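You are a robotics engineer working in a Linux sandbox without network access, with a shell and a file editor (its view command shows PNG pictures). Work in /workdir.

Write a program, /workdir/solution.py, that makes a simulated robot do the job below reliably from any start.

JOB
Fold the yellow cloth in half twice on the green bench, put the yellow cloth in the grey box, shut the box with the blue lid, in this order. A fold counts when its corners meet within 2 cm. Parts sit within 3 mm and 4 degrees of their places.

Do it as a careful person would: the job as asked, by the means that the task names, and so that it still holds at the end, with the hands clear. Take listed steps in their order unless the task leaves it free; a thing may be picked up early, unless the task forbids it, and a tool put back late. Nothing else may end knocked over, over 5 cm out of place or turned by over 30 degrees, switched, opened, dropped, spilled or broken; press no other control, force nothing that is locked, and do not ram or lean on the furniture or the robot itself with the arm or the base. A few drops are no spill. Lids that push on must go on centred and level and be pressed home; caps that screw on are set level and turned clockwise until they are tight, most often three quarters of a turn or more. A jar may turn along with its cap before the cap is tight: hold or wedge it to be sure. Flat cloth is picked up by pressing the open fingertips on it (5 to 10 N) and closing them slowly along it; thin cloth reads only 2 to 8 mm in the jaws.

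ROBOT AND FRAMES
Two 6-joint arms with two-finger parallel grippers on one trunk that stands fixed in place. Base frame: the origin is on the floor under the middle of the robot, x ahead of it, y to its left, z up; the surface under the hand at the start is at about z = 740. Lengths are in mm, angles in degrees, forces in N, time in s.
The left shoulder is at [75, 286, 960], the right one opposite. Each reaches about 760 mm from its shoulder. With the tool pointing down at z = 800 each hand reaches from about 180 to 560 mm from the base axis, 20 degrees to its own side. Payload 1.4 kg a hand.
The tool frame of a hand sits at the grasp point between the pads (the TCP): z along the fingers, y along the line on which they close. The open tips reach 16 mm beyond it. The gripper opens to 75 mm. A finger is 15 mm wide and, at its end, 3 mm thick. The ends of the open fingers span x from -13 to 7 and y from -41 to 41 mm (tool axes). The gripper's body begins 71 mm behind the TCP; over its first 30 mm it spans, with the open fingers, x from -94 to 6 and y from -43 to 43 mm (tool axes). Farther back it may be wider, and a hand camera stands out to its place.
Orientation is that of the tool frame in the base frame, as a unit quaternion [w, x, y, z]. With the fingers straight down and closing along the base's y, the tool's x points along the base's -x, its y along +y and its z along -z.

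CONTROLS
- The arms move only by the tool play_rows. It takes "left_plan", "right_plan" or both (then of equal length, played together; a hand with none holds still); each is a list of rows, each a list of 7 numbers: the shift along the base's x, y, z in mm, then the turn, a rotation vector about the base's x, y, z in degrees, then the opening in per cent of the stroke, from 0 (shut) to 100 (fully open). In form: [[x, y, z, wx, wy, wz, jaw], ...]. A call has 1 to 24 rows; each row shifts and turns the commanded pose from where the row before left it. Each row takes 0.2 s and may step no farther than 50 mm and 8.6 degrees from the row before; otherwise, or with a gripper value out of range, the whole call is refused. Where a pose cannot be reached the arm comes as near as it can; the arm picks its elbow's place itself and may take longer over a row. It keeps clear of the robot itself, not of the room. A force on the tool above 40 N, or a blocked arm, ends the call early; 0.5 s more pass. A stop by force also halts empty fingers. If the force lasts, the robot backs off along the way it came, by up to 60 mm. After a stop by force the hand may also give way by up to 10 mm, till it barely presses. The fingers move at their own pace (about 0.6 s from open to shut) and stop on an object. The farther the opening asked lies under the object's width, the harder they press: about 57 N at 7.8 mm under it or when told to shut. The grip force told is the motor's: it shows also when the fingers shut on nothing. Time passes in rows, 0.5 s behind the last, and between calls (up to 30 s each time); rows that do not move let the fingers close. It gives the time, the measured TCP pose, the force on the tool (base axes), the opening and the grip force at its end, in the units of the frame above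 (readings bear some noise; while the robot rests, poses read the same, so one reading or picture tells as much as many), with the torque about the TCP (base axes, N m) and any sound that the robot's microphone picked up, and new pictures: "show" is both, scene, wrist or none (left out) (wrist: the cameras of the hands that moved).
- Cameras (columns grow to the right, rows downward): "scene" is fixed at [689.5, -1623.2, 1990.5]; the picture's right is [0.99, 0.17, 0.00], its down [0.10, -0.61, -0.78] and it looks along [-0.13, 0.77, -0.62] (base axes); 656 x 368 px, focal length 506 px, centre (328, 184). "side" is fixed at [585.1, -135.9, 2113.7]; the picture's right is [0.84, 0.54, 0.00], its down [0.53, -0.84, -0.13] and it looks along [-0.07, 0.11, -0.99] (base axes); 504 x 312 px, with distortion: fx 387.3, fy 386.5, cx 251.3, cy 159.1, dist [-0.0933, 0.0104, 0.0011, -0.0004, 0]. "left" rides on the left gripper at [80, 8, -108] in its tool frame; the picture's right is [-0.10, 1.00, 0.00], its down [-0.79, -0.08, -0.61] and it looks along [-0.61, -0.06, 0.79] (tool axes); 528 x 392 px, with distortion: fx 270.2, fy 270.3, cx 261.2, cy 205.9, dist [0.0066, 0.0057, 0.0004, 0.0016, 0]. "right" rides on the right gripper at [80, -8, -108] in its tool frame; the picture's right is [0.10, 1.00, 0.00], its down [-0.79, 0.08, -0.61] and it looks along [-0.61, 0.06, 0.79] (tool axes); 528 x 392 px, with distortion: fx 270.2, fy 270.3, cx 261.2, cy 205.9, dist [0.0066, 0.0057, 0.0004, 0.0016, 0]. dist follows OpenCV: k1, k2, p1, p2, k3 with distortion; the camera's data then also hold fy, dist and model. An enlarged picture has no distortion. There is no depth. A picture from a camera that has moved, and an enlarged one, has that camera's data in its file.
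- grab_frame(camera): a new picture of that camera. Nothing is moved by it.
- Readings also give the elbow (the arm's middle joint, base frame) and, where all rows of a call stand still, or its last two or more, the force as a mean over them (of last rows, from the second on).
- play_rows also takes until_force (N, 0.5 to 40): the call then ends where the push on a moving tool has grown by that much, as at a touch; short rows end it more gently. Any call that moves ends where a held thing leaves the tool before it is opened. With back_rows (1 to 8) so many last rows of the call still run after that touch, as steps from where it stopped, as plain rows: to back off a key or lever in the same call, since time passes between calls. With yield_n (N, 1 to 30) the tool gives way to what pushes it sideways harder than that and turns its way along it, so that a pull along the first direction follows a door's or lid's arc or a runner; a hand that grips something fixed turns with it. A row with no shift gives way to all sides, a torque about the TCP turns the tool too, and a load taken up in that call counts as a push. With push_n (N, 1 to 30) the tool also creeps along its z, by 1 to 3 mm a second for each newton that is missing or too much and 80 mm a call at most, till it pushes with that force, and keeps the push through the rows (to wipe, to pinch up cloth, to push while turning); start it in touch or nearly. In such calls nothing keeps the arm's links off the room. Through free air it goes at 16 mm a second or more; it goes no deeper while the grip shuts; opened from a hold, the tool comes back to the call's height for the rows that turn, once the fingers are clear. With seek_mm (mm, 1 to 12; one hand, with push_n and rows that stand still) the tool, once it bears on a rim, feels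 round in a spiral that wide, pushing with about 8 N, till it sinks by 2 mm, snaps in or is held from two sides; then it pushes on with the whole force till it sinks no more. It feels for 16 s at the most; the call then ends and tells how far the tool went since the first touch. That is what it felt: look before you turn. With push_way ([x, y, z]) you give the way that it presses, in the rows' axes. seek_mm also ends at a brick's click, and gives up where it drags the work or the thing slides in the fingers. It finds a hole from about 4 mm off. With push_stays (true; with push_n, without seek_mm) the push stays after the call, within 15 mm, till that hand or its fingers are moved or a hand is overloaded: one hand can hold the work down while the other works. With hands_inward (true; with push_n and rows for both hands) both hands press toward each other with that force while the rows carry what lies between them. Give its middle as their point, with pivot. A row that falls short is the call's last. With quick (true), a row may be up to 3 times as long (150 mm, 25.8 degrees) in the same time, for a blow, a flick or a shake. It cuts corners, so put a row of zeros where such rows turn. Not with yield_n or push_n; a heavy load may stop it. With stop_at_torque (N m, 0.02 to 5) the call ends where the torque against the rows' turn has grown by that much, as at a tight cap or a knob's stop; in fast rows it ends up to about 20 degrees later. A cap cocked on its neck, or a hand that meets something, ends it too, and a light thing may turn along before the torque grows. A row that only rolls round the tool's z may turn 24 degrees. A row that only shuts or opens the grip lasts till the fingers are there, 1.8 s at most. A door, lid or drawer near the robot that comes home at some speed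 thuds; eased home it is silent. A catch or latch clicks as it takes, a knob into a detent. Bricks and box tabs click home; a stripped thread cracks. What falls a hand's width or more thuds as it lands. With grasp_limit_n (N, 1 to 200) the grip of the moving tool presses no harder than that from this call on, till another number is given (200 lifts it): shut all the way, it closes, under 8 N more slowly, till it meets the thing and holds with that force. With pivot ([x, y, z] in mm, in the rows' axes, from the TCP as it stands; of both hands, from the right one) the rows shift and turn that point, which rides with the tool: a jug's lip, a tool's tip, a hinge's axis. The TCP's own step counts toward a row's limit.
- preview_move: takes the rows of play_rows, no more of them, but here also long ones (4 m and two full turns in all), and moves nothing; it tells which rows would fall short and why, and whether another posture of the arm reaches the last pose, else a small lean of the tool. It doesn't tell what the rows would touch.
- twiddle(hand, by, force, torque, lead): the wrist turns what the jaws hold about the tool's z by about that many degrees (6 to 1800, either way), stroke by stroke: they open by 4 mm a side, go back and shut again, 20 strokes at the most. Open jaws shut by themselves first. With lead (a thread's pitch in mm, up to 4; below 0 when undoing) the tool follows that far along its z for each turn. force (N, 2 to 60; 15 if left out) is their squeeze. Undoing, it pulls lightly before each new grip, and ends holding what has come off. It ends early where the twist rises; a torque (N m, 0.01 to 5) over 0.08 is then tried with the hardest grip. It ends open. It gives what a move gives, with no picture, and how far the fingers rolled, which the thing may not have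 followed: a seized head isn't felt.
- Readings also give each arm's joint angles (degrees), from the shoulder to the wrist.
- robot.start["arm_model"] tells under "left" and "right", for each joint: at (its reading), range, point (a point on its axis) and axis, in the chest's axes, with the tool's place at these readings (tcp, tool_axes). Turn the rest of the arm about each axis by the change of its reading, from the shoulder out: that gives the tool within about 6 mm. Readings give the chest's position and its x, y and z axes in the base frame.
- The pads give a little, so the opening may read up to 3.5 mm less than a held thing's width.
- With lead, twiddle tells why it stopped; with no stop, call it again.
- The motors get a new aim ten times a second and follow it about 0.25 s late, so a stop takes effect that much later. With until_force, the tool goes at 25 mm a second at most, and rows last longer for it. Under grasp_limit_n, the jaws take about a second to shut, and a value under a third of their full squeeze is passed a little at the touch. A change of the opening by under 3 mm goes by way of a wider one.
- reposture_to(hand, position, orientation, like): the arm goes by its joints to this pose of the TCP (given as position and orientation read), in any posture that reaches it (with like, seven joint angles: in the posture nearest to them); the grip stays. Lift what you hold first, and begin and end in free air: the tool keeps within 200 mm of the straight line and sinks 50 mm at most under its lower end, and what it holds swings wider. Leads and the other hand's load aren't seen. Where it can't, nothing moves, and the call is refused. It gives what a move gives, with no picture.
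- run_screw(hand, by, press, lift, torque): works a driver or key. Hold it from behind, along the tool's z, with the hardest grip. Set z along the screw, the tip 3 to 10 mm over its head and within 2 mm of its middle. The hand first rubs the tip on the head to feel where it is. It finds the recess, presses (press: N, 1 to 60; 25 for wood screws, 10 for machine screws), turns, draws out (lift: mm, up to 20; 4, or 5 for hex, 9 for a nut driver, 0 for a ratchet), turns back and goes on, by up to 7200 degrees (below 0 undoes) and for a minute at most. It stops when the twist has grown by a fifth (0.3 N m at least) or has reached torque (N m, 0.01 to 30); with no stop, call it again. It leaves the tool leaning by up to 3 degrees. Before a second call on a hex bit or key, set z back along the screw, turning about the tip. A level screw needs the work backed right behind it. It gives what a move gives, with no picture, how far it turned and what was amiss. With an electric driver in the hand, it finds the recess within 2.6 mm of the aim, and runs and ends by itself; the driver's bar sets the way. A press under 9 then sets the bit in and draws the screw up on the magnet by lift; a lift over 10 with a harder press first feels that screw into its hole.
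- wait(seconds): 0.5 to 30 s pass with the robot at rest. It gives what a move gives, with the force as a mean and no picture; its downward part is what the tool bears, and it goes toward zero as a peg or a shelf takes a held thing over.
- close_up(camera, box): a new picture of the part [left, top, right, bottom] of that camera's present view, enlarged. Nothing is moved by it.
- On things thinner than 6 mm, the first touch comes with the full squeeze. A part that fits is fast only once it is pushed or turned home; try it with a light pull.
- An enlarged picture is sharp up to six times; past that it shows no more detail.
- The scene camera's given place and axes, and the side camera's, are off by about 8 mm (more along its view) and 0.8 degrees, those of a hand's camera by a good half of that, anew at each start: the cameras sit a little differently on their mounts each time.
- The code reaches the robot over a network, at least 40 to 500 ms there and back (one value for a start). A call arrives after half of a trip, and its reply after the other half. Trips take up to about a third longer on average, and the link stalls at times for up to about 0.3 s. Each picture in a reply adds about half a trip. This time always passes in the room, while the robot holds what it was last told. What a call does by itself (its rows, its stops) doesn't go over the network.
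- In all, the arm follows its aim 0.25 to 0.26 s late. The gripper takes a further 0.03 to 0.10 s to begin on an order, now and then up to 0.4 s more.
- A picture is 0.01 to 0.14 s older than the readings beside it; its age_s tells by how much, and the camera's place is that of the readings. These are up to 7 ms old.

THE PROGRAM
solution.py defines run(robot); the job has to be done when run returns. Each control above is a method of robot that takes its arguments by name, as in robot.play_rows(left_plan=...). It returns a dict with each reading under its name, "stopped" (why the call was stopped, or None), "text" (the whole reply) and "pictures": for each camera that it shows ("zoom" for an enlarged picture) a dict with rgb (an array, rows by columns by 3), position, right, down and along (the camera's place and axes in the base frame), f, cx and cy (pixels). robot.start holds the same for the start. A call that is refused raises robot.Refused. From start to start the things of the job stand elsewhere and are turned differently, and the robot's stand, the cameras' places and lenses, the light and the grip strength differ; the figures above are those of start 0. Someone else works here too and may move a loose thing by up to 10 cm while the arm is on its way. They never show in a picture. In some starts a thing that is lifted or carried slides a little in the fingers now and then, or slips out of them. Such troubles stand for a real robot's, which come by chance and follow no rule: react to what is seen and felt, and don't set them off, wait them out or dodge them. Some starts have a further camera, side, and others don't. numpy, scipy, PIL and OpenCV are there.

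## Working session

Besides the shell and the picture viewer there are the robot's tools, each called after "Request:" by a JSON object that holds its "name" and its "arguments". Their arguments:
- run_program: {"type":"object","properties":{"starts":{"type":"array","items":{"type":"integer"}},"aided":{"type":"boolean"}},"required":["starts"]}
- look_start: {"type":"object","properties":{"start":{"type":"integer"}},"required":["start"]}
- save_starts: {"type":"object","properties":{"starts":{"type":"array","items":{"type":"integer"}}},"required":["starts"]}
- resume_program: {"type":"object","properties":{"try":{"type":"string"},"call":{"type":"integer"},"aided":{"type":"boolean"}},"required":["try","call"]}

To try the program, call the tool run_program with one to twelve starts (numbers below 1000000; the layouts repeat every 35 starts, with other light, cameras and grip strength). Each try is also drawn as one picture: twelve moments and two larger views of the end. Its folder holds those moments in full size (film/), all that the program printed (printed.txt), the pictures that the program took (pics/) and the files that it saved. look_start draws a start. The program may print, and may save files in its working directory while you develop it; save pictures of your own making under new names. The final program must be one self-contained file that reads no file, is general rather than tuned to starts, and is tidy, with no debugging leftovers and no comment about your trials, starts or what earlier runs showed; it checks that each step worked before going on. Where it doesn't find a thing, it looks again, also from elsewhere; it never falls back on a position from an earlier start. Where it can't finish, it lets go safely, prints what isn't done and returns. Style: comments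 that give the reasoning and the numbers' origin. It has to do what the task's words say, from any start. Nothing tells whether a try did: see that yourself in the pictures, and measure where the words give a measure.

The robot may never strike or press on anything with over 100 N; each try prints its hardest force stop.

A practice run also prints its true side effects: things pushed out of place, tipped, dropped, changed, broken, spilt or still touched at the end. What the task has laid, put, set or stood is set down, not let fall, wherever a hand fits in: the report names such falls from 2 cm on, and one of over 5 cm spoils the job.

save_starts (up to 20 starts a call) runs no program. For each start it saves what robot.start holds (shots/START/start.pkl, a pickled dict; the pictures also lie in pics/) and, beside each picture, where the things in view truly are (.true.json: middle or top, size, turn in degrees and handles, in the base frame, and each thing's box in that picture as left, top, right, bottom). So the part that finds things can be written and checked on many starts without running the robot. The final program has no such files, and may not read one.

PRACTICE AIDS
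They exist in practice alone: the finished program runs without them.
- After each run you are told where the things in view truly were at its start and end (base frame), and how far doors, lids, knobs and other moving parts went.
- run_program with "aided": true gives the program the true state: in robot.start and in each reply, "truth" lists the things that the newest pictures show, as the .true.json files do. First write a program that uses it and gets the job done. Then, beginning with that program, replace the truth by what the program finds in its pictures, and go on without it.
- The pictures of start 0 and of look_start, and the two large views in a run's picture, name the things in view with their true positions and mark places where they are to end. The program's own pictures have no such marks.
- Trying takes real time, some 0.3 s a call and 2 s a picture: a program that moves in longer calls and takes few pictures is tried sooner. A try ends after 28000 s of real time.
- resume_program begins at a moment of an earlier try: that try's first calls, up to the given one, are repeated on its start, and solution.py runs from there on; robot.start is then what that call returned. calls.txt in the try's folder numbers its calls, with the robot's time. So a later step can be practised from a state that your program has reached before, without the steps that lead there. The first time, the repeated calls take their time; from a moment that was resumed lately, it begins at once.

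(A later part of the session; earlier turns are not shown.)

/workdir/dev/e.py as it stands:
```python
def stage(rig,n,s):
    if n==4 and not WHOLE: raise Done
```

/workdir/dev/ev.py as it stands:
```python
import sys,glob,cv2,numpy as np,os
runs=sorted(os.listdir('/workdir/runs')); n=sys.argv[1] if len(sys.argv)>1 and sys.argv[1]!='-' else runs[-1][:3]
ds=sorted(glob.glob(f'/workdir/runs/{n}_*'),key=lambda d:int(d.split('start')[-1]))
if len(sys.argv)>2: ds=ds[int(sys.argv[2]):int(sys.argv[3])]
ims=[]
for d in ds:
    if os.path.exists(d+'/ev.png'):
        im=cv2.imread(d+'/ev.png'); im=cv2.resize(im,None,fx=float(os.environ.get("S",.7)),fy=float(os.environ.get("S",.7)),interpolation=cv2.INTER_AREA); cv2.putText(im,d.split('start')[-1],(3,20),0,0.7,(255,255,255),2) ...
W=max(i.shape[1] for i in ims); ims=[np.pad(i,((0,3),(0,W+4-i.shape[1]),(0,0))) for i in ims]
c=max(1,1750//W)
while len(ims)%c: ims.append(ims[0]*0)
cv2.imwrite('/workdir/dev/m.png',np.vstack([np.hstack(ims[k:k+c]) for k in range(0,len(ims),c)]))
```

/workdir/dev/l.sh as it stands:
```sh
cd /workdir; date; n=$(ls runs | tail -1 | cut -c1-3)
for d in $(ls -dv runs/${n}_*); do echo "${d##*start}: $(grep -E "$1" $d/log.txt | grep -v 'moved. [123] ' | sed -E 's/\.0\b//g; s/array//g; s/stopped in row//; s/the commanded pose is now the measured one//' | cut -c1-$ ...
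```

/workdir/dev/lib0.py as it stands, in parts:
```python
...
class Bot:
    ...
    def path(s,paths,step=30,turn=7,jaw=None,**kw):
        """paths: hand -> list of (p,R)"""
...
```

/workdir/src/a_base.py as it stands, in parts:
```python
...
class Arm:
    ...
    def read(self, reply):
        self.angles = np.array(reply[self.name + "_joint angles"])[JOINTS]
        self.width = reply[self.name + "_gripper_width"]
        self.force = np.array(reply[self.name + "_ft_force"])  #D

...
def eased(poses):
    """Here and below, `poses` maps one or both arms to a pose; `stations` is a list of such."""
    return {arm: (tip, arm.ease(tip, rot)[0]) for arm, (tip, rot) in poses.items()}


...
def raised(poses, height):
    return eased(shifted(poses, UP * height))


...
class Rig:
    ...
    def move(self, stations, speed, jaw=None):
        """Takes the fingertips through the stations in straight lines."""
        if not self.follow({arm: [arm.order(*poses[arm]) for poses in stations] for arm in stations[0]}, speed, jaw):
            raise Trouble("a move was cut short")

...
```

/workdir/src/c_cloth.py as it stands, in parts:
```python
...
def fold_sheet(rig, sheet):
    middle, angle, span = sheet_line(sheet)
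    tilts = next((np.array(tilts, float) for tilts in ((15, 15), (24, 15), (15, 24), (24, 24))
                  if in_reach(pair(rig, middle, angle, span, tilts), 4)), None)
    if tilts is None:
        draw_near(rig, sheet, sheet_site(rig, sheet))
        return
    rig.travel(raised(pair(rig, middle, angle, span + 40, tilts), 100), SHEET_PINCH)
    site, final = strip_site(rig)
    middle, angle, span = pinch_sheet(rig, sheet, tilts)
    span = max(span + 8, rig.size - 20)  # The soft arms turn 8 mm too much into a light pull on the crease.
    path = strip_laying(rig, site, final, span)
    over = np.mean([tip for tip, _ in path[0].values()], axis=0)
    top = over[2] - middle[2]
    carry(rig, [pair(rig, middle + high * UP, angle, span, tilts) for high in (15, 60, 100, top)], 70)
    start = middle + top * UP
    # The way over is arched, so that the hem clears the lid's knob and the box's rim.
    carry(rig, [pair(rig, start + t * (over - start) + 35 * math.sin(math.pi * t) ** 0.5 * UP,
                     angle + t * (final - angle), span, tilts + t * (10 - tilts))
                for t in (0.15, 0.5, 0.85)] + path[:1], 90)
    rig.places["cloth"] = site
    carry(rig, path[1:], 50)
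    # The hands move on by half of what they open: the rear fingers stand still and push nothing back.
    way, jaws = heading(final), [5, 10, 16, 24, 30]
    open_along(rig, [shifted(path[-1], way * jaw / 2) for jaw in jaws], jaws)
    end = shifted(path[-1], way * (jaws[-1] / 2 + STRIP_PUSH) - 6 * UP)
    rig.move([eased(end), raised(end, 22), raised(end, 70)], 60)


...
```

```bash
cd /workdir && cat src/d_lid.py; sed -n 293,343p src/c_cloth.py
```

```text
# ----------------------------------------------------------------------------------------- the lid

def knob_grip(lid, yaw, tilt):
    """The pose with the pads' ends round the knob, a little above its middle."""
    rot = turn(np.degrees(np.cross(UP, lid[1][:, 2]))) @ hand_axes(yaw, tilt)
    return lid[0] + 14.5 * lid[1][:, 2] + rot @ (TIP - [-1, 0, 7]), rot


def on_knob(arm):
    return abs(arm.width - 2 * KNOB) < 10


def carried(pose, start, goal):
    """Where a pose gets to if it rides along with a body that goes from `start` to `goal`."""
    change = goal[1] @ start[1].T
    return goal[0] + change @ (pose[0] - start[0]), change @ pose[1]


def plan_lid(arm, lid, goal, square):
    """The most upright grip (yaw, tilt) that reaches both the lid and the goal, in any of its four turns.

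    Gives that grip and the goal so turned, or None twice. For the box the grip must be `square`
    to the lid and fairly upright; for passing the lid along the bench any will do."""
    best = np.inf, None, None
    own = wrap(bearing(lid[1][:, 0]), 90)
    for yaw in (own + np.arange(-90, 91, 90) if square else np.arange(-90, 91, 15)):
        for tilt in range(5, 30 if square else 55, 5):
            grip = knob_grip(lid, yaw, tilt)
            for quarter in range(4):
                end = goal[0], turn(UP * 90 * quarter) @ goal[1]
                twist = abs(wrap(bearing(end[1][:, 0]) - bearing(lid[1][:, 0])))
                cost = tilt + 0.1 * twist + 0.1 * abs(yaw)
                poses = grip, carried(grip, lid, end)
                if cost < best[0] and all(arm.reaches(tip + UP * high, rot, 8.0 if tilt < 35 else 4.0)
                                          for tip, rot in poses for high in (0, 70 if square else 35)):
                    best = cost, (yaw, tilt), end
    return best[1:]


def lid_in_hand(rig, arm, hand, lid):
    """The poses of the hand and the held lid now, from earlier ones; the picture shows any slide."""
    if not on_knob(arm):
        rig.places["lid"] = None
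        raise Trouble("the lid slipped out of the fingers")
    view = rig.look(arm); keep(view.rgb, "held"); note("expect", carried(lid, hand, arm.pose())[0], arm.width)  #D
    return arm.pose(), trace_slab([rig.look(arm)], LID, carried(lid, hand, arm.pose()), [3, 3, 1.5, 1, 1, 3])[0]


def take_lid(rig, arm, lid, yaw, tilt):
    """Lifts the lid by 20 mm; gives the poses of the hand and the lid."""
    grip = {arm: knob_grip(lid, yaw, tilt)}
    rig.travel(raised(grip, 90), 55)
    rig.move([shifted(grip, 35 * UP)], 70)
    lid, sides = trace_slab([rig.look(arm)], LID, lid, [5, 5, 1, 0.3, 0.3, 3])
    if sides < 2:
        raise Trouble("the lid has been moved")
    grip = {arm: knob_grip(lid, yaw, tilt)}
    rig.move([shifted(grip, 3 * UP)], 50)
    rig.settle(grip, 1.5)
    rig.hold([arm], [40, 30, 20, 10, 10])  # Over 8 mm under the knob's width gives the full grip.
    show(rig, "knob", [arm], grip)  #D
    if not on_knob(arm):
        raise Trouble("the fingers missed the knob")
    hand = arm.pose()
    relax(rig, shifted(grip, 20 * UP), 40)
    return lid_in_hand(rig, arm, hand, lid)


def bring_lid(rig, arm, hand, lid, goal, above):
    """Takes the held lid up, then over to a place above the goal; gives the poses of hand and lid."""
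    height = max(lid[0][2], goal[0][2] + above)
    start, over = (np.r_[lid[0][:2], height], lid[1]), (np.r_[goal[0][:2], height], goal[1])
    rig.places["lid"] = None
    rig.move([{arm: carried(hand, lid, start)}], 60)
    rig.move([{arm: carried(hand, lid, between(start, over, t))} for t in (0.25, 0.5, 0.75, 1)], 100)
    hand, lid = lid_in_hand(rig, arm, hand, lid)
    rig.places["lid"] = goal
    return hand, lid


def release_lid(rig, arm, poses):
    rig.move([poses], 40)
    rig.hold([arm], [28, 34, 42, 50, 50])
    arm.trim = np.zeros(6)
    hand = {arm: arm.pose()}
    rig.move([raised(hand, 40), raised(hand, 90)], 70)


def set_down(rig, arm, hand, lid, goal):
    poses = {arm: carried(*bring_lid(rig, arm, hand, lid, goal, 16), goal)}
    rig.move([shifted(poses, 3 * UP)], 40)
    rig.press(poses, 3)
    show(rig, "set", [arm], poses)  #D
    release_lid(rig, arm, poses)


def pass_lid(rig, arm, lid):
    """Sets the lid down on free bench in the middle, where both hands reach it."""
    room = rig.room()
    rim = np.array([[a, b, 0] for a in (-1, 0, 1) for b in (-1, 0, 1)]) * LID.half
    sites = [np.array([x, y, rig.bench + LID.top]) for x in range(340, 500, 10) for y in range(-80, 90, 10)]
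    site = min(sites, key=lambda site: 3 * max(0, 25 - room(site + rim).min()) + math.hypot(site[0] - 400, site[1]))
    grip, goal = plan_lid(arm, lid, (site, np.eye(3)), False)
    note("relay", site, grip)  #D
    if grip is None:
        raise Trouble("the lid is out of reach")
    set_down(rig, arm, *take_lid(rig, arm, lid, *grip), goal)


def put_on(rig, lid, grip, goal):
    """The lid's plug goes 8 mm deep, and the arm sags by up to 10 mm: hence the heights."""
    arm = rig.right
    held = bring_lid(rig, arm, *take_lid(rig, arm, lid, *grip), goal, 24)
    if not box_stands(rig, rig.places["box"]):
        set_down(rig, arm, *held, lid)
        raise Trouble("the box has been moved")
    poses = {arm: carried(*lid_in_hand(rig, arm, *held), goal)}
    rig.move([shifted(poses, 14 * UP)], 30)
    rig.settle(shifted(poses, 14 * UP), 0.7)
    truth(rig, "above")  #D
    rig.press(poses, 5)  # Lightly first, so that the plug finds its way in; then home.
    rig.press(poses, 12)
    show(rig, "home", [arm], poses); truth(rig, "home")  #D
    release_lid(rig, arm, poses)


def seated(lid, box):
    """Whether the lid sits within the task's 3 mm of its place, and well within its 4 degrees."""
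    miss = lid[0] - box[0] - UP * LID.depth
    twist = wrap(bearing(lid[1][:, 0]) - bearing(box[1][:, 0]), 90)
    slope = math.degrees(math.acos(min(1.0, lid[1][2, 2])))
    note("seat miss", miss, twist, slope)  #D
    return math.hypot(*miss[:2]) < 3 and abs(miss[2]) < 3 and abs(twist) < 2 and slope < 1.5


def shut(rig):
    guess = rig.places["lid"] or search(rig, lambda views: spot_slab(views, LID, rig.bench + LID.top))
    if guess is None:
        raise Trouble("the lid is not to be seen")
    rig.places["lid"] = guess
    arm, other = rig.arms if guess[0][1] > 110 else rig.arms[::-1]  # The right hand reaches no farther left.
    rig.travel({other: rig.home(other)})
    lid = locate(rig, LID, arm)[0]
    if seated(lid, rig.places["box"]):
        return True
    grip = None
    if arm is rig.right and lid[0][2] < rig.bench + LID.top + 5:
        box = locate(rig, BOX, arm)[0]
        grip, goal = plan_lid(arm, lid, (box[0] + UP * LID.depth, box[1]), True)
        note("put on", grip)  #D
    # A lid that sits badly on the box is taken off as well, since it hides the rim.
    if grip is None:
        pass_lid(rig, arm, lid)
    else:
        put_on(rig, lid, grip, goal)
    return False


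# ----------------------------------------------------------------------------------------- the job

def let_go(rig):
    """Sets down whatever the hands hold, opens them and takes them clear."""
    holding = [arm for arm in rig.arms if arm.holds()]
    if holding:
        drop = max(0.0, min(arm.tip()[2] for arm in holding) - rig.bench - 12)
        rig.follow({arm: [(arm.command[0] - drop * UP, arm.command[1])] for arm in holding}, 40, until_force=15)
    tracks = {}
    for arm in rig.arms:
        arm.trim = np.zeros(6)
        rig.hold([arm], [max(arm.width, jaw) for jaw in (10, 20, 30, 40, 45, 45)])
        lift = max(0.0, rig.bench + 110 - arm.tip()[2])
        tracks[arm] = [(arm.command[0] + [0, aside * arm.side, lift], arm.command[1]) for aside in (0, 50)]
    rig.follow(tracks, 70)


def withdraw(rig):
    rig.travel({arm: rig.home(arm) for arm in rig.arms})
    return True


def persist(rig, step, rounds):
    """Each round of a step looks first, and says so if it finds its work done; else it acts."""
    for _ in range(rounds):
        try:
            if step(rig):
                return True
        except (Trouble, rig.robot.Refused) as trouble:
            print(f"{step.__name__}: {trouble}")
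            note("TROUBLE", step.__name__, trouble)  #D
            let_go(rig)
    return False


def run(robot):
    rig = Rig(robot)
    setup(rig)  #D
    # Each step gets about three times the rounds that it needs when nothing goes wrong. Corners
    # that cannot be evened are no reason to leave the rest of the job undone.
    steps = [(fold, 12, even_on_bench, "fold the cloth in half twice"),
             (stow, 6, even_in_box, "put the cloth in the box"),
             (shut, 10, None, "shut the box with the lid")]
    while steps and persist(rig, *steps[0][:2]):
        finish = steps.pop(0)[2]
        if finish is not None:
            persist(rig, finish, 3)
    persist(rig, withdraw, 3)
    undone = [words for *_, words in steps]
    for place in ("on the bench", "in the box")[:3 - len(steps)]:
        spread = rig.spreads.get(place)
        print(f"The corners {place} " + ("were not seen." if spread is None else f"lay within {spread:.0f} mm."))
        if spread is None or spread > CORNERS_MEET:
            undone.append(f"bring all four corners within 2 cm {place}")
    print("Not done: " + "; ".join(undone) if undone else "Done.")
    note("END", undone, rig.spreads)  #D
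            return site
    raise Trouble("there is no room to lay the cloth")


def strip_ends(rig, strip):
    """For each hand its end of the second crease, and the way from the spine to the open edge."""
    edge = strip.facing(heading(135))
    out = unit(strip.normals[edge] - strip.normals[edge - 2])
    centre = (strip.on_edge(edge - 1) + strip.on_edge(edge - 3)) / 2
    return {arm: centre + out * ((strip.on_edge(k) - centre) @ out) + along * np.cross(out, UP)
            for arm, k, along in zip(rig.arms, (edge, edge - 2), STRIP_ALONG)}, out


def strip_tilts(ends, right):
    """Tilts that keep the hands apart. At 30 and 12 degrees they meet at a span of 122 mm, turned
    hands sooner; with 9 mm to spare, each degree more on both gives 4 mm."""
    edge, spine = ends.values()
    span = np.linalg.norm(edge - spine) - sum(STRIP_INSETS)
    return np.array([30, right]) + max(0.0, 131 + 0.5 * sum(STRIP_YAWS) - span) / 4


def strip_grips(rig, ends, insets, high, right_tilt=12):
    edge, spine = ends.values()
    out = unit(edge - spine)
    a, b = edge - insets[0] * out, spine + insets[1] * out
    poses = pair(rig, (a + b) / 2 + high * UP, bearing(out) - 90, (a - b) @ out, strip_tilts(ends, right_tilt))
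    return eased({arm: (tip, turn(-yaw * UP) @ rot) for (arm, (tip, rot)), yaw in zip(poses.items(), STRIP_YAWS)})


def pinch_strip(rig, ends, out):
    """Pinches both layers at both ends of the second crease; gives the grips."""
    left, right = rig.arms
    near = strip_grips(rig, ends, (-6, -4), 26)
    rig.move([near], 80)
    rig.settle(near, 2)
    for arm, inward in ((left, -out), (right, out)):
        shift = edge_shift(rig.look(arm), ends[arm], inward, 40, 1)
        note("edge again", arm.name, shift)  #D
        if shift is None and arm is left:
            raise Trouble("the cloth has been moved")
        # The rounded spine touches the bench about 5 mm inside its outline.
        ends[arm] = ends[arm] + (5.0 if shift is None else shift) * inward
    grips = strip_grips(rig, ends, STRIP_INSETS, 1)
    edge, spine = {left: grips[left]}, {right: grips[right]}
    rig.move([shifted(grips, 9 * UP)], 60)
    rig.hold([left], [EDGE_PINCHES[0]] * 2)
    rig.settle(shifted(grips, 9 * UP))
    rig.press(edge, 4)
    rig.press(spine, 6)
    # At the spine the layers are joined and rise together. Lifting that tuft by 25 mm runs a ridge
    # of both layers across to the left fingers, which alone would gather only the upper one.
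```

```bash
cd /workdir && python3 - <<'E'
p='src/c_cloth.py'; s=open(p).read()
s=s.replace("rig.move([eased(end), raised(end, 22), raised(end, 70)], 60)","rig.move([eased(end), raised(end, 25), raised(path[-1], 70)], 60)")
open(p,'w').write(s)
E
bash dev/x.sh dev/e.py "{1:dict(),3:dict(DIAG=-35),28:dict(WHOLE=1),4:dict(HANG_ROLL=45),10:dict(HANG_ROLL=45,DIAG=-35),12:dict(HANG_ROLL=45,WHOLE=1,FAKE=2),13:dict(PACKET_PINCH=40),14:dict(PACKET_PINCH=40,DIAG=-35),27:dict(PACKET_PINCH=40,WHOLE=1),24:dict(PACKET_FORCE=9,PACKET_STEPS=(3.5,6)),25:dict(PACKET_FORCE=9,PACKET_STEPS=(3.5,6),DIAG=-35),16:dict(PACKET_FORCE=9,PACKET_STEPS=(3.5,6),WHOLE=1)}"; timeout 100 python3 dev/fake.py 26 2>&1 | tail -8 | cut -c1-200
```

```text
shut: the box has been moved
26 True {'on the bench': 25.079872407968907}
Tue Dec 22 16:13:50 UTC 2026
```

Request:
{"name": "run_program", "arguments": {"starts": [28,27,12,16,1,3,4,10,13,14,24,25], "aided": true}}

```text
start 28: the program ran to its end; ended at 374 s after 249 calls; force stops 0; side effects: none; picture: runs/114_start28/film.png
truly, at the start (base frame, mm): yellow cloth middle [524.0, 39.0, 741.0]; green bench top [699.0, 50.0, 740.0], turned -90.0 degrees; box top [550.0, -270.0, 744.0], turned -90.0 degrees; blue lid middle [567.0, 370.0, 758.0], turned -86.0 degrees; grey box middle [550.0, -270.0, 762.0], turned -90.0 degrees
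truly, at the end (base frame, mm): yellow cloth middle [549.0, -263.0, 750.0]; green bench top [699.0, 50.0, 740.0], turned -90.0 degrees; box top [550.0, -270.0, 744.0], turned -90.0 degrees; blue lid middle [549.0, -271.0, 795.0], turned -90.0 degrees; grey box middle [550.0, -270.0, 762.0], turned -90.0 degrees
The corners on the bench lay within 0 mm.
The corners in the box lay within 16 mm.
Done.

start 27: the program ran to its end; ended at 665 s after 449 calls; force stops 0; side effects: none; picture: runs/114_start27/film.png
truly, at the start (base frame, mm): yellow cloth middle [583.0, 47.0, 741.0]; green bench top [699.0, 50.0, 740.0], turned -90.0 degrees; box top [550.0, -270.0, 744.0], turned -90.0 degrees; blue lid middle [559.0, 362.0, 758.0], turned 145.0 degrees; grey box middle [550.0, -270.0, 762.0], turned -90.0 degrees
truly, at the end (base frame, mm): yellow cloth middle [462.0, 18.0, 755.0]; green bench top [699.0, 50.0, 740.0], turned -90.0 degrees; box top [463.0, 48.0, 744.0], turned -90.0 degrees; blue lid middle [453.0, 49.0, 795.0], turned 180.0 degrees; grey box middle [463.0, 48.0, 762.0], turned -90.0 degrees
shut: the lid slipped out of the fingers
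shut: the lid slipped out of the fingers
shut: the lid is not to be seen
shut: the lid is not to be seen
shut: the lid is not to be seen
shut: the lid is not to be seen
shut: the lid is not to be seen
The corners on the bench lay within 36 mm.
The corners in the box lay within 65 mm.
Not done: shut the box with the lid; bring all four corners within 2 cm on the bench; bring all four corners within 2 cm in the box

start 12: the program ran to its end; ended at 421 s after 294 calls; force stops 0; side effects: none; picture: runs/114_start12/film.png
truly, at the start (base frame, mm): yellow cloth middle [458.0, -19.0, 741.0]; green bench top [599.0, 0.0, 740.0], turned -90.0 degrees; box top [450.0, -320.0, 744.0], turned -90.0 degrees; blue lid middle [472.0, 371.0, 758.0], turned 111.0 degrees; grey box middle [450.0, -320.0, 762.0], turned -90.0 degrees
truly, at the end (base frame, mm): yellow cloth middle [446.0, -321.0, 750.0]; green bench top [599.0, 0.0, 740.0], turned -90.0 degrees; box top [447.0, -317.0, 744.0], turned -90.0 degrees; blue lid middle [448.0, -317.0, 795.0], turned 90.0 degrees; grey box middle [447.0, -317.0, 762.0], turned -90.0 degrees
shut: the lid slipped out of the fingers
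shut: the box has been moved
The corners on the bench lay within 4 mm.
The corners in the box lay within 9 mm.
Done.

start 16: the program ran to its end; ended at 512 s after 346 calls; force stops 0; side effects: none; picture: runs/114_start16/film.png
truly, at the start (base frame, mm): yellow cloth middle [424.0, -136.0, 741.0]; green bench top [549.0, -100.0, 740.0], turned -90.0 degrees; box top [400.0, -420.0, 744.0], turned -90.0 degrees; blue lid middle [404.0, 256.0, 758.0], turned 85.0 degrees; grey box middle [400.0, -420.0, 762.0], turned -90.0 degrees
truly, at the end (base frame, mm): yellow cloth middle [407.0, -409.0, 752.0]; green bench top [549.0, -100.0, 740.0], turned -90.0 degrees; box top [401.0, -418.0, 744.0], turned -89.0 degrees; blue lid middle [401.0, -419.0, 795.0], turned 91.0 degrees; grey box middle [401.0, -418.0, 762.0], turned -89.0 degrees
shut: the lid has been moved
The corners on the bench lay within 6 mm.
The corners in the box lay within 50 mm.
Not done: bring all four corners within 2 cm in the box

start 1: the program ran to its end; ended at 372 s after 223 calls; force stops 0; side effects: none; picture: runs/114_start1/film.png
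truly, at the start (base frame, mm): yellow cloth middle [479.0, -72.0, 741.0]; green bench top [599.0, -50.0, 740.0], turned -90.0 degrees; box top [450.0, -370.0, 744.0], turned -90.0 degrees; blue lid middle [436.0, 246.0, 758.0], turned 1.0 degrees; grey box middle [450.0, -370.0, 762.0], turned -90.0 degrees
truly, at the end (base frame, mm): yellow cloth middle [440.0, -360.0, 756.0]; green bench top [599.0, -50.0, 740.0], turned -90.0 degrees; box top [450.0, -370.0, 744.0], turned -90.0 degrees; blue lid middle [436.0, 246.0, 758.0], turned 1.0 degrees; grey box middle [450.0, -370.0, 762.0], turned -90.0 degrees

start 3: the program ran to its end; ended at 325 s after 184 calls; force stops 0; side effects: none; picture: runs/114_start3/film.png
truly, at the start (base frame, mm): yellow cloth middle [392.0, 21.0, 741.0]; green bench top [549.0, 0.0, 740.0], turned -90.0 degrees; box top [400.0, -320.0, 744.0], turned -90.0 degrees; blue lid middle [432.0, 356.0, 758.0], turned 54.0 degrees; grey box middle [400.0, -320.0, 762.0], turned -90.0 degrees
truly, at the end (base frame, mm): yellow cloth middle [400.0, -318.0, 750.0]; green bench top [549.0, 0.0, 740.0], turned -90.0 degrees; box top [400.0, -320.0, 744.0], turned -90.0 degrees; blue lid middle [432.0, 356.0, 758.0], turned 54.0 degrees; grey box middle [400.0, -320.0, 762.0], turned -90.0 degrees

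start 4: the program ran to its end; ended at 308 s after 190 calls; force stops 0; side effects: none; picture: runs/114_start4/film.png
truly, at the start (base frame, mm): yellow cloth middle [375.0, 2.0, 741.0]; green bench top [549.0, 0.0, 740.0], turned -90.0 degrees; box top [400.0, -320.0, 744.0], turned -90.0 degrees; blue lid middle [519.0, 420.0, 758.0], turned 106.0 degrees; grey box middle [400.0, -320.0, 762.0], turned -90.0 degrees
truly, at the end (base frame, mm): yellow cloth middle [401.0, -323.0, 749.0]; green bench top [549.0, 0.0, 740.0], turned -90.0 degrees; box top [400.0, -320.0, 744.0], turned -90.0 degrees; blue lid middle [519.0, 420.0, 758.0], turned 106.0 degrees; grey box middle [400.0, -320.0, 762.0], turned -90.0 degrees

start 10: the program ran to its end; ended at 400 s after 209 calls; force stops 0; side effects: none; picture: runs/114_start10/film.png
truly, at the start (base frame, mm): yellow cloth middle [380.0, -56.0, 741.0]; green bench top [549.0, -50.0, 740.0], turned -90.0 degrees; box top [400.0, -370.0, 744.0], turned -90.0 degrees; blue lid middle [454.0, 301.0, 758.0], turned 178.0 degrees; grey box middle [400.0, -370.0, 762.0], turned -90.0 degrees
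truly, at the end (base frame, mm): yellow cloth middle [403.0, -390.0, 752.0]; green bench top [549.0, -50.0, 740.0], turned -90.0 degrees; box top [400.0, -370.0, 744.0], turned -90.0 degrees; blue lid middle [454.0, 301.0, 758.0], turned 178.0 degrees; grey box middle [400.0, -370.0, 762.0], turned -90.0 degrees

start 13: the program ran to its end; ended at 233 s after 149 calls; force stops 0; side effects: none; picture: runs/114_start13/film.png
truly, at the start (base frame, mm): yellow cloth middle [426.0, -17.0, 741.0]; green bench top [599.0, 0.0, 740.0], turned -90.0 degrees; box top [450.0, -320.0, 744.0], turned -90.0 degrees; blue lid middle [504.0, 355.0, 758.0], turned 124.0 degrees; grey box middle [450.0, -320.0, 762.0], turned -90.0 degrees
truly, at the end (base frame, mm): yellow cloth middle [447.0, -352.0, 756.0]; green bench top [599.0, 0.0, 740.0], turned -90.0 degrees; box top [450.0, -320.0, 744.0], turned -90.0 degrees; blue lid middle [504.0, 355.0, 758.0], turned 124.0 degrees; grey box middle [450.0, -320.0, 762.0], turned -90.0 degrees

start 14: the program ran to its end; ended at 316 s after 203 calls; force stops 0; side effects: none; picture: runs/114_start14/film.png
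truly, at the start (base frame, mm): yellow cloth middle [416.0, -40.0, 741.0]; green bench top [549.0, -50.0, 740.0], turned -90.0 degrees; box top [400.0, -370.0, 744.0], turned -90.0 degrees; blue lid middle [440.0, 389.0, 758.0], turned -97.0 degrees; grey box middle [400.0, -370.0, 762.0], turned -90.0 degrees
truly, at the end (base frame, mm): yellow cloth middle [387.0, -380.0, 750.0]; green bench top [549.0, -50.0, 740.0], turned -90.0 degrees; box top [400.0, -370.0, 744.0], turned -90.0 degrees; blue lid middle [440.0, 389.0, 758.0], turned -97.0 degrees; grey box middle [400.0, -370.0, 762.0], turned -90.0 degrees

start 24: the program ran to its end; ended at 416 s after 208 calls; force stops 0; side effects: none; picture: runs/114_start24/film.png
truly, at the start (base frame, mm): yellow cloth middle [454.0, -19.0, 741.0]; green bench top [599.0, 0.0, 740.0], turned -90.0 degrees; box top [450.0, -320.0, 744.0], turned -90.0 degrees; blue lid middle [629.0, 313.0, 758.0], turned -155.0 degrees; grey box middle [450.0, -320.0, 762.0], turned -90.0 degrees
truly, at the end (base frame, mm): yellow cloth middle [454.0, -319.0, 750.0]; green bench top [599.0, 0.0, 740.0], turned -90.0 degrees; box top [450.0, -320.0, 744.0], turned -90.0 degrees; blue lid middle [629.0, 313.0, 758.0], turned -155.0 degrees; grey box middle [450.0, -320.0, 762.0], turned -90.0 degrees

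start 25: the program ran to its end; ended at 282 s after 248 calls; force stops 0; side effects: none; picture: runs/114_start25/film.png
truly, at the start (base frame, mm): yellow cloth middle [417.0, -14.0, 741.0]; green bench top [599.0, 0.0, 740.0], turned -90.0 degrees; box top [450.0, -320.0, 744.0], turned -90.0 degrees; blue lid middle [407.0, 409.0, 758.0], turned 102.0 degrees; grey box middle [450.0, -320.0, 762.0], turned -90.0 degrees
truly, at the end (base frame, mm): yellow cloth middle [465.0, 12.0, 745.0]; green bench top [599.0, 0.0, 740.0], turned -90.0 degrees; box top [450.0, -320.0, 744.0], turned -90.0 degrees; blue lid middle [407.0, 409.0, 758.0], turned 102.0 degrees; grey box middle [450.0, -320.0, 762.0], turned -90.0 degrees
stow: the box is not to be seen
stow: the box is not to be seen
stow: the box is not to be seen
stow: the box is not to be seen
stow: the box is not to be seen
stow: the box is not to be seen
The corners on the bench lay within 11 mm.
Not done: put the cloth in the box; shut the box with the lid
```

```bash
cd /workdir; W=110 bash dev/l.sh 'VAR|TROUBLE|^tips|^top|STOPPED|^gather|^swept|^stands|seat miss|END|^in box|moved.*grey' | cut -c1-2200
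```

```text
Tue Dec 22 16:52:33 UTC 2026
1: VAR {}|STOPPED 110.9 [' 9 (left hand): the held thing left the tool; '] [4.9]|tips all 28 low 11 [[-13, 10], [9, -2], [12, -2], [7, 7]]|top left 33 [25.3 -1.2] 5.2 [471.2  42.8]|tips all 40 low 36 [[-16, -26], [8, -5], [2, 5], [-23, 14]]|top left 30 [13.5 29.2] 2 [469.8  10.4]|tips all 61 low 10 [[-17, 50], [16, -1], [14, 8]]|top left 30 [ 28.1 -31.8] 1.8 [466.2  83. ]|tips all 29 low 0 [[1, 7], [20, -16]]|in box 0 0 None|gather 5 -2.8|swept 0|in box 13365 0 -0.41|tips all 33 low 33 [[-8, 9], [4, 5], [7, -21], [8, 9], [3, 12]]|top right 33 [13.5  5.2] 2 [ 450.  -404.3]|tips all 16 low 12 [[1, 0], [11, -8], [17, 1], [14, 4]]|top right 33 [12.9 -6.1] 1.9 [ 461.5 -398.2]|tips all 16 low 13 [[5, 4], [14, -4], [20, 8]]|top right 33 [12.3 -5.3] 2.1 [ 475.9 -402. ]|tips all 18 low 18 [[6, 3], [11, -12], [22, 2]]|
3: VAR {'DIAG': -35}|tips all 15 low 9 [[-7, 6], [8, 2], [4, 10]]|top left 33 [16.4  6.4] 2.4 [483.8  45.1]|tips all 7 low 0 [[6, 12], [13, 10]]|in box 0 0 None|gather 3.2 -3.45|swept 0|in box 16807 0 -6.89|tips all 26 low 10 [[10, 8], [23, -14], [15, -8]]|top right 33 [ 9.7 11.2] 2 [ 421.  -377.9]|tips all 26 low 26 [[1, -9], [9, -33], [7, -20], [4, -7]]|top right 33 [5.2 2.5] 3.5 [ 428.8 -362.5]|tips all 35 low 35 [[6, 4], [10, -22], [10, -17], [11, 5], [-9, 8]]|top right 33 [-5.   2.7] 6.1 [ 438.8 -358. ]|tips all 26 low 23 [[-1, -13], [2, 10], [7, -11], [6, 12]]|
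4: VAR {'HANG_ROLL': 45}|tips all 28 low 28 [[-7, -10], [11, -24], [14, -9], [8, 4]]|top left 33 [21.6  6.5] 2.1 [459.9  58.7]|tips all 14 low 14 [[0, 10], [8, 0], [2, 13]]|in box 0 0 None|gather 5 -3.55|swept 0|in box 19213 0 -8.13|tips all 34 low 34 [[2, -2], [18, -27], [15, -22], [3, 4]]|top right 33 [8.6 1.4] 1.8 [ 418.8 -376.4]|tips all 59 low 59 [[2, -11], [20, -41], [10, -16], [6, -13], [10, 17]]|top right 33 [10.4 -7.3] 5.2 [ 428.8 -361.1]|tips all 61 low 61 [[-6, 3], [11, -31], [2, -5], [-2, -3], [1, 29]]|top right 30 [10.8 -3.9] 5.7 [ 429.8 -362.7]|tips all 60 low 60 [[-7, 4], [10, -29], [1, -3], [-4, -2], [-1, 31]]|
10: VAR {'HANG_ROLL': 45, 'DIAG': -35}|tips all 21 low 18 [[2, -8], [3, 1], [-14, 6]]|top left 33 [-3.9 20. ] 2.3 [477.1 -18. ]|tips all 19 low 0 [[-8, 24], [5, 11]]|top left 33 [16.4 -5.6] 3 [464.5  14.5]|tips all 26 low 0 [[16, -5], [25, -30]]|top right 33 [ 11.3 -16.6] 4.7 [487.7   2.5]|tips all 40 low 21 [[-5, 7], [2, -32], [5, -11]]|in box 0 0 None|gather 4.2 1.23|swept 0|in box 17118 0 -10.02|tips all 49 low 49 [[-8, -6], [5, 5], [-41, 21]]|top right 33 [-10.1 -22. ] 2 [ 443.4 -406.5]|tips all 21 low 0 [[0, -3], [21, 2]]|top right 33 [ 14.6 -12.9] 2 [ 437.2 -415.7]|tips all 9 low 0 [[0, 14], [9, 10]]|
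12: VAR {'HANG_ROLL': 45, 'WHOLE': 1, 'FAKE': 2}|tips all 24 low 16 [[-6, 2], [9, -8], [15, -8], [8, 6]]|top left 33 [21.2  3.4] 2.4 [508.   37.2]|tips all 4 low 0 [[5, 15], [8, 13]]|in box 0 0 None|gather 7.2 -1.06|swept 0|in box 15584 0 -10.32|tips all 33 low 8 [[-12, 32], [8, 5], [10, 13]]|top right 33 [21.1 15.2] 2.7 [ 468.4 -375.5]|tips all 9 low 0 [[4, -3], [13, -2]]|seat miss [ 22.1 697.3 -36.3] 20.83 0.18|seat miss [-48.5 328.1 -33.5] -0.47 0.21|STOPPED 308.4 [' 2 (right hand): the held thing left the tool; '] [10.4]|TROUBLE shut the lid slipped out of the fingers|seat miss [-53.2 322.4 -33.9] -0.35 0.24|stands 0 0 [[220, 136], [276, 137], [331, 137]]|  [moved] 240 356.1 grey box [447, -317, 762] -90|TROUBLE shut the box has been moved|seat miss [-52.6 323.5 -34.4] -0.16 0.06|stands 0 0 [[217, 135], [274, 135], [328, 135]]|seat miss [ 1.  -0.   0.7] 0.12 0.05|END [] {'on the bench': 4.147595233008934, 'in the box': 8.63018107707618}|
13: VAR {'PACKET_PINCH': 40}|tips all 23 low 15 [[-7, 1], [9, -9], [14, -9], [7, 5]]|top left 33 [20.9  2.6] 2.1 [488.3  26.7]|tips all 0 low 0 [[6, 12]]|in box 0 0 None|gather 2.1 5.65|swept 0|in box 14809 0 -0.12|tips all 0 low 0 [[-2, 9]]|
14: VAR {'PACKET_PINCH': 40, 'DIAG': -35}|STOPPED 110.9 [' 9 (left hand): the held thing left the tool; '] [5.4]|tips all 33 low 11 [[-21, 6], [10, -5], [5, 5]]|top left 33 [30.   0.2] 1.7 [456.8   8.1]|tips all 0 low 0 [[12, 7]]|in box 0 0 None|gather 1.7 2.02|swept 0|gather 3.2 1.28|swept 0|in box 17578 0 -2.74|tips all 29 low 28 [[8, 10], [16, -18], [11, -11], [11, 10]]|top right 33 [5.7 6.4] 2.1 [ 432.1 -428.5]|tips all 42 low 42 [[-1, 4], [5, -16], [7, 3], [-27, 12]]|STOPPED 276.4 [' 5 (right hand): the held thing left the tool; '] [5.9]|top right 33 [-9.4 -2.6] 2.1 [ 435.  -421.8]|tips all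 45 low 45 [[-4, 6], [8, -23], [11, -16], [1, 5], [-20, 12]]|top right 33 [-1.   2.9] 5.3 [ 428.2 -424.4]|tips all 51 low 51 [[2, -5], [14, -25], [13, -15], [7, 8], [-19, 15]]|
16: VAR {'PACKET_FORCE': 9, 'PACKET_STEPS': (3.5, 6), 'WHOLE': 1}|tips all 20 low 16 [[-8, 8], [11, 4], [-2, 14]]|top left 33 [16.3  7.5] 6.4 [481.9  -0.6]|tips all 22 low 15 [[-11, 8], [10, 2], [-2, 10]]|top left 30 [18.1  5.3] 2.1 [480.3   7.5]|tips all 6 low 0 [[10, 10], [15, 11]]|in box 0 0 None|gather 3 -4.99|swept 0|in box 15961 0 -3.47|tips all 36 low 14 [[-13, 32], [3, 0], [12, 11]]|STOPPED 272.3 [' 3 (right hand): the held thing left the tool; '] [16.9]|top right 33 [20.6 18.5] 2.1 [ 418.9 -480. ]|tips all 34 low 34 [[10, -8], [18, -40], [15, -23], [13, -7]]|top right 33 [5.4 7.8] 4.3 [ 443.2 -460.9]|tips all 30 low 29 [[3, 9], [10, -20], [11, -13], [6, 9]]|top right 33 [4.4 6.5] 4.4 [ 449.7 -458.4]|tips all 50 low 50 [[-2, 10], [8, -15], [4, 10], [-35, 11]]|seat miss [  2.9 677.8 -39.3] -5.27 0.07|TROUBLE shut the lid has been moved|seat miss [ 39.2 586.6 -38.8] -4.24 0.04|seat miss [ 21.2 363.  -36.2] -0.17 0.14|stands 0 0 [[216, 136], [272, 136], [325, 136]]|seat miss [ 1. -6.  5.] 0.57 0.41|  [moved] 298 454.4 grey box [401, -418, 762] -89|seat miss [  8.9 455.5 -36. ] -0.01 0.25|stands 0 0 [[214, 135], [270, 134], [324, 134]]|seat miss [ 0.7 -0.   0.6] 0.12 0.21|END ['bring all four corners within 2 cm in the box'] {'on the bench': 5.813792039520029, 'in the box': 49.954|
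24: VAR {'PACKET_FORCE': 9, 'PACKET_STEPS': (3.5, 6)}|STOPPED 141.6 [' 12 (right hand): the held thing left the tool; '] [5.2]|tips all 23 low 23 [[1, -4], [14, -1], [-3, 14]]|top left 33 [11.  16.4] 0 [501.1   8.7]|tips all 23 low 23 [[-3, -6], [10, -3], [-7, 12]]|top left 36 [11.2 16.4] 0.4 [501.3   9.7]|tips all 23 low 23 [[-5, -9], [10, -5], [-7, 10]]|top left 39 [13. 17.] 0 [498.9   8.3]|tips all 23 low 23 [[-5, -1], [10, 1], [-7, 16]]|in box 0 0 None|gather 4.1 -6.21|swept 0|in box 17175 0 -6.87|tips all 27 low 27 [[10, -14], [21, -11], [7, 11]]|top right 33 [  4.6 -11.7] 2.1 [ 480.2 -368.2]|tips all 22 low 22 [[-2, 14], [8, -4], [0, 17]]|top right 33 [ 5.4 -0. ] 2.1 [ 481.7 -379.9]|tips all 19 low 19 [[3, 2], [6, -13], [2, 6]]|
25: VAR {'PACKET_FORCE': 9, 'PACKET_STEPS': (3.5, 6), 'DIAG': -35}|tips all 21 low 10 [[-10, 9], [6, 2], [10, 3], [4, 11]]|top left 33 [20.8  3.7] 2 [484.2  46.3]|tips all 11 low 8 [[6, 9], [8, 16], [0, 17]]|TROUBLE stow the box is not to be seen|TROUBLE stow the box is not to be seen|TROUBLE stow the box is not to be seen|TROUBLE stow the box is not to be seen|TROUBLE stow the box is not to be seen|TROUBLE stow the box is not to be seen|STOPPED 277.7 ['left hand short: row 5 (row 5: joint 6 at its end (1 is at the shoulder); short by 8 mm and 0 |END ['put the cloth in the box', 'shut the box with the lid'] {'on the bench': 10.59317347247539}|
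27: VAR {'PACKET_PINCH': 40, 'WHOLE': 1}|tips all 37 low 37 [[-2, 2], [11, -33], [11, 4]]|top left 33 [15.4 -8.2] 2.1 [504.3 100.4]|tips all 26 low 0 [[11, -7], [5, 18]]|top left 33 [-2.5 30.1] 2.1 [523.2  82.3]|tips all 40 low 36 [[-8, -16], [-6, 20], [-4, -13], [-2, 23]]|top left 33 [ 7.5 29.5] 1.9 [512.4  78.6]|tips all 36 low 0 [[-20, 50], [3, 22]]|in box 0 0 None|gather 2.8 -1.4|swept 0|in box 12991 0 -14.96|tips all 40 low 4 [[-13, -21], [7, 10], [11, 10]]|top right 33 [ 19.4 -30.1] 2.4 [ 587.  -298.4]|tips all 48 low 45 [[7, 6], [-20, 10], [6, 22], [-39, 21]]|top right 33 [-23.7  -6. ] 2.2 [ 606.4 -324.9]|tips all 62 low 45 [[-46, -19], [-11, 4], [-13, -36], [-20, -28], [-5, -20], [14, 0]]|top right 33 [ 29.9 -11.3] 1.7 [ 544.6 -314.8]|tips all 65 low 59 [[-8, -29], [-19, 23], [-18, 6], [-5, -24], [19, 2], [25, 10], [33, 21]]|seat miss [  8.3 636.6 -37.5] -34.91 0.18|seat miss [-93.2 283.5 -35.8] 1.22 0.31|STOPPED 461.1 [' 10 (right hand): the held thing left the tool; '] [9.2]|TROUBLE shut the lid slipped out of the fingers|seat miss [-80.2 221.9 -35.8] 0.83 0.09|STOPPED 492 [' 1 (right hand): the held thing left the tool; '] [9]|TROUBLE shut the lid slipped out of the fingers|seat miss [-91.3 218.4 -35.7] 1.12 0.13|stands 0 0 [[214, 127], [271, 127], [325, 128]]|seat miss [7.9 2.1 5. ] -0.07 0.61|  [moved] 361 571.6 grey box [462, 47, 762] -90|  [moved] 366 576.9 grey box [463, 48, 763] -90|TROUBLE shut the lid is not to be seen|TROUBLE shut the lid is not to be seen|TROUBLE shut the lid is not to be seen|TROUBLE shut the lid is not to be seen|TROUBLE shut the lid is not to be seen|END ['shut the box with the lid', 'bring all four corners within 2 cm on the bench', 'bring all four corners w|
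28: VAR {'WHOLE': 1}|tips all 21 low 21 [[-6, 4], [9, -8], [7, 0], [2, 12]]|top left 33 [15.4  5.2] 2.3 [504.2  92.9]|tips all 15 low 0 [[5, 10], [12, -3]]|top left 33 [ 9.8 -5.4] 2.2 [518.9 100.2]|tips all 0 low 0 [[3, 6]]|in box 0 0 None|gather 3 -4.14|swept 0|in box 17580 0 -7.2|tips all 36 low 5 [[10, 10], [23, -18], [27, -22]]|top right 33 [15.6 21.5] 2.4 [ 570.6 -326.1]|tips all 16 low 16 [[12, -11], [8, -25], [7, -9]]|seat miss [ 18.8 643.4 -37.5] 4.37 0.06|seat miss [-88.6 279.1 -35.7] 0.41 0.12|stands 0 0 [[209, 129], [264, 130], [318, 130]]|seat miss [-0.1  0.9  1.2] 0.19 0.11|END [] {'on the bench': 0, 'in the box': 16.137018004711944}|
```

```bash
cd /workdir && S=.5 X=2400 python3 dev/ev.py - 0 12; ls runs/114_start27 runs/114_start25
```

```text
runs/114_start25:
calls.txt
ev.png
film
film.png
log.txt
pics
printed.txt
solution.py
z01_inspect_l.png
z02_inspect_r.png
z03_inspect_l.png
z04_inspect_r.png
z05_inspect_l.png
z06_inspect_r.png
z07_inspect_l.png
z08_inspect_r.png
z09_tips.png
z10_tips.png
z11_locate.png
z12_locate.png
z13_locate.png
z14_locate.png
z15_locate.png
z16_locate.png
z17_locate.png
z18_locate.png
z19_locate.png
z20_locate.png
z21_locate.png
z22_locate.png
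z23_locate.png
z24_locate.png
z25_locate.png
z26_locate.png
z27_locate.png
z28_locate.png
z29_locate.png
z30_locate.png
z31_locate.png
z32_locate.png
z33_locate.png
z34_locate.png

runs/114_start27:
calls.txt
ev.png
film
film.png
log.txt
pics
printed.txt
solution.py
z01_inspect_l.png
z02_inspect_r.png
z03_inspect_l.png
z04_inspect_r.png
z05_inspect_l.png
z06_inspect_r.png
z07_inspect_l.png
z08_inspect_r.png
z09_inspect_l.png
z10_inspect_r.png
z11_tips.png
z12_tips.png
z13_tips.png
z14_tips.png
z15_locate.png
z16_inspect_l.png
z17_inspect_r.png
z18_locate.png
z19_locate.png
z20_tips.png
z21_tips.png
z22_tips.png
z23_tips.png
z24_locate.png
z25_held.png
z26_held.png
z27_locate.png
z28_locate.png
z29_held.png
z30_locate.png
z31_locate.png
z32_held.png
z33_locate.png
z34_locate.png
z35_held.png
z36_held.png
z37_stands.png
z38_held.png
z39_locate.png
z40_held.png
z41_held.png
z42_locate.png
z43_locate.png
z44_locate.png
z45_locate.png
z46_locate.png
z47_locate.png
z48_locate.png
z49_locate.png
z50_locate.png
z51_locate.png
z52_locate.png
z53_locate.png
z54_locate.png
z55_locate.png
z56_locate.png
z57_locate.png
z58_locate.png
z59_locate.png
z60_locate.png
z61_locate.png
```

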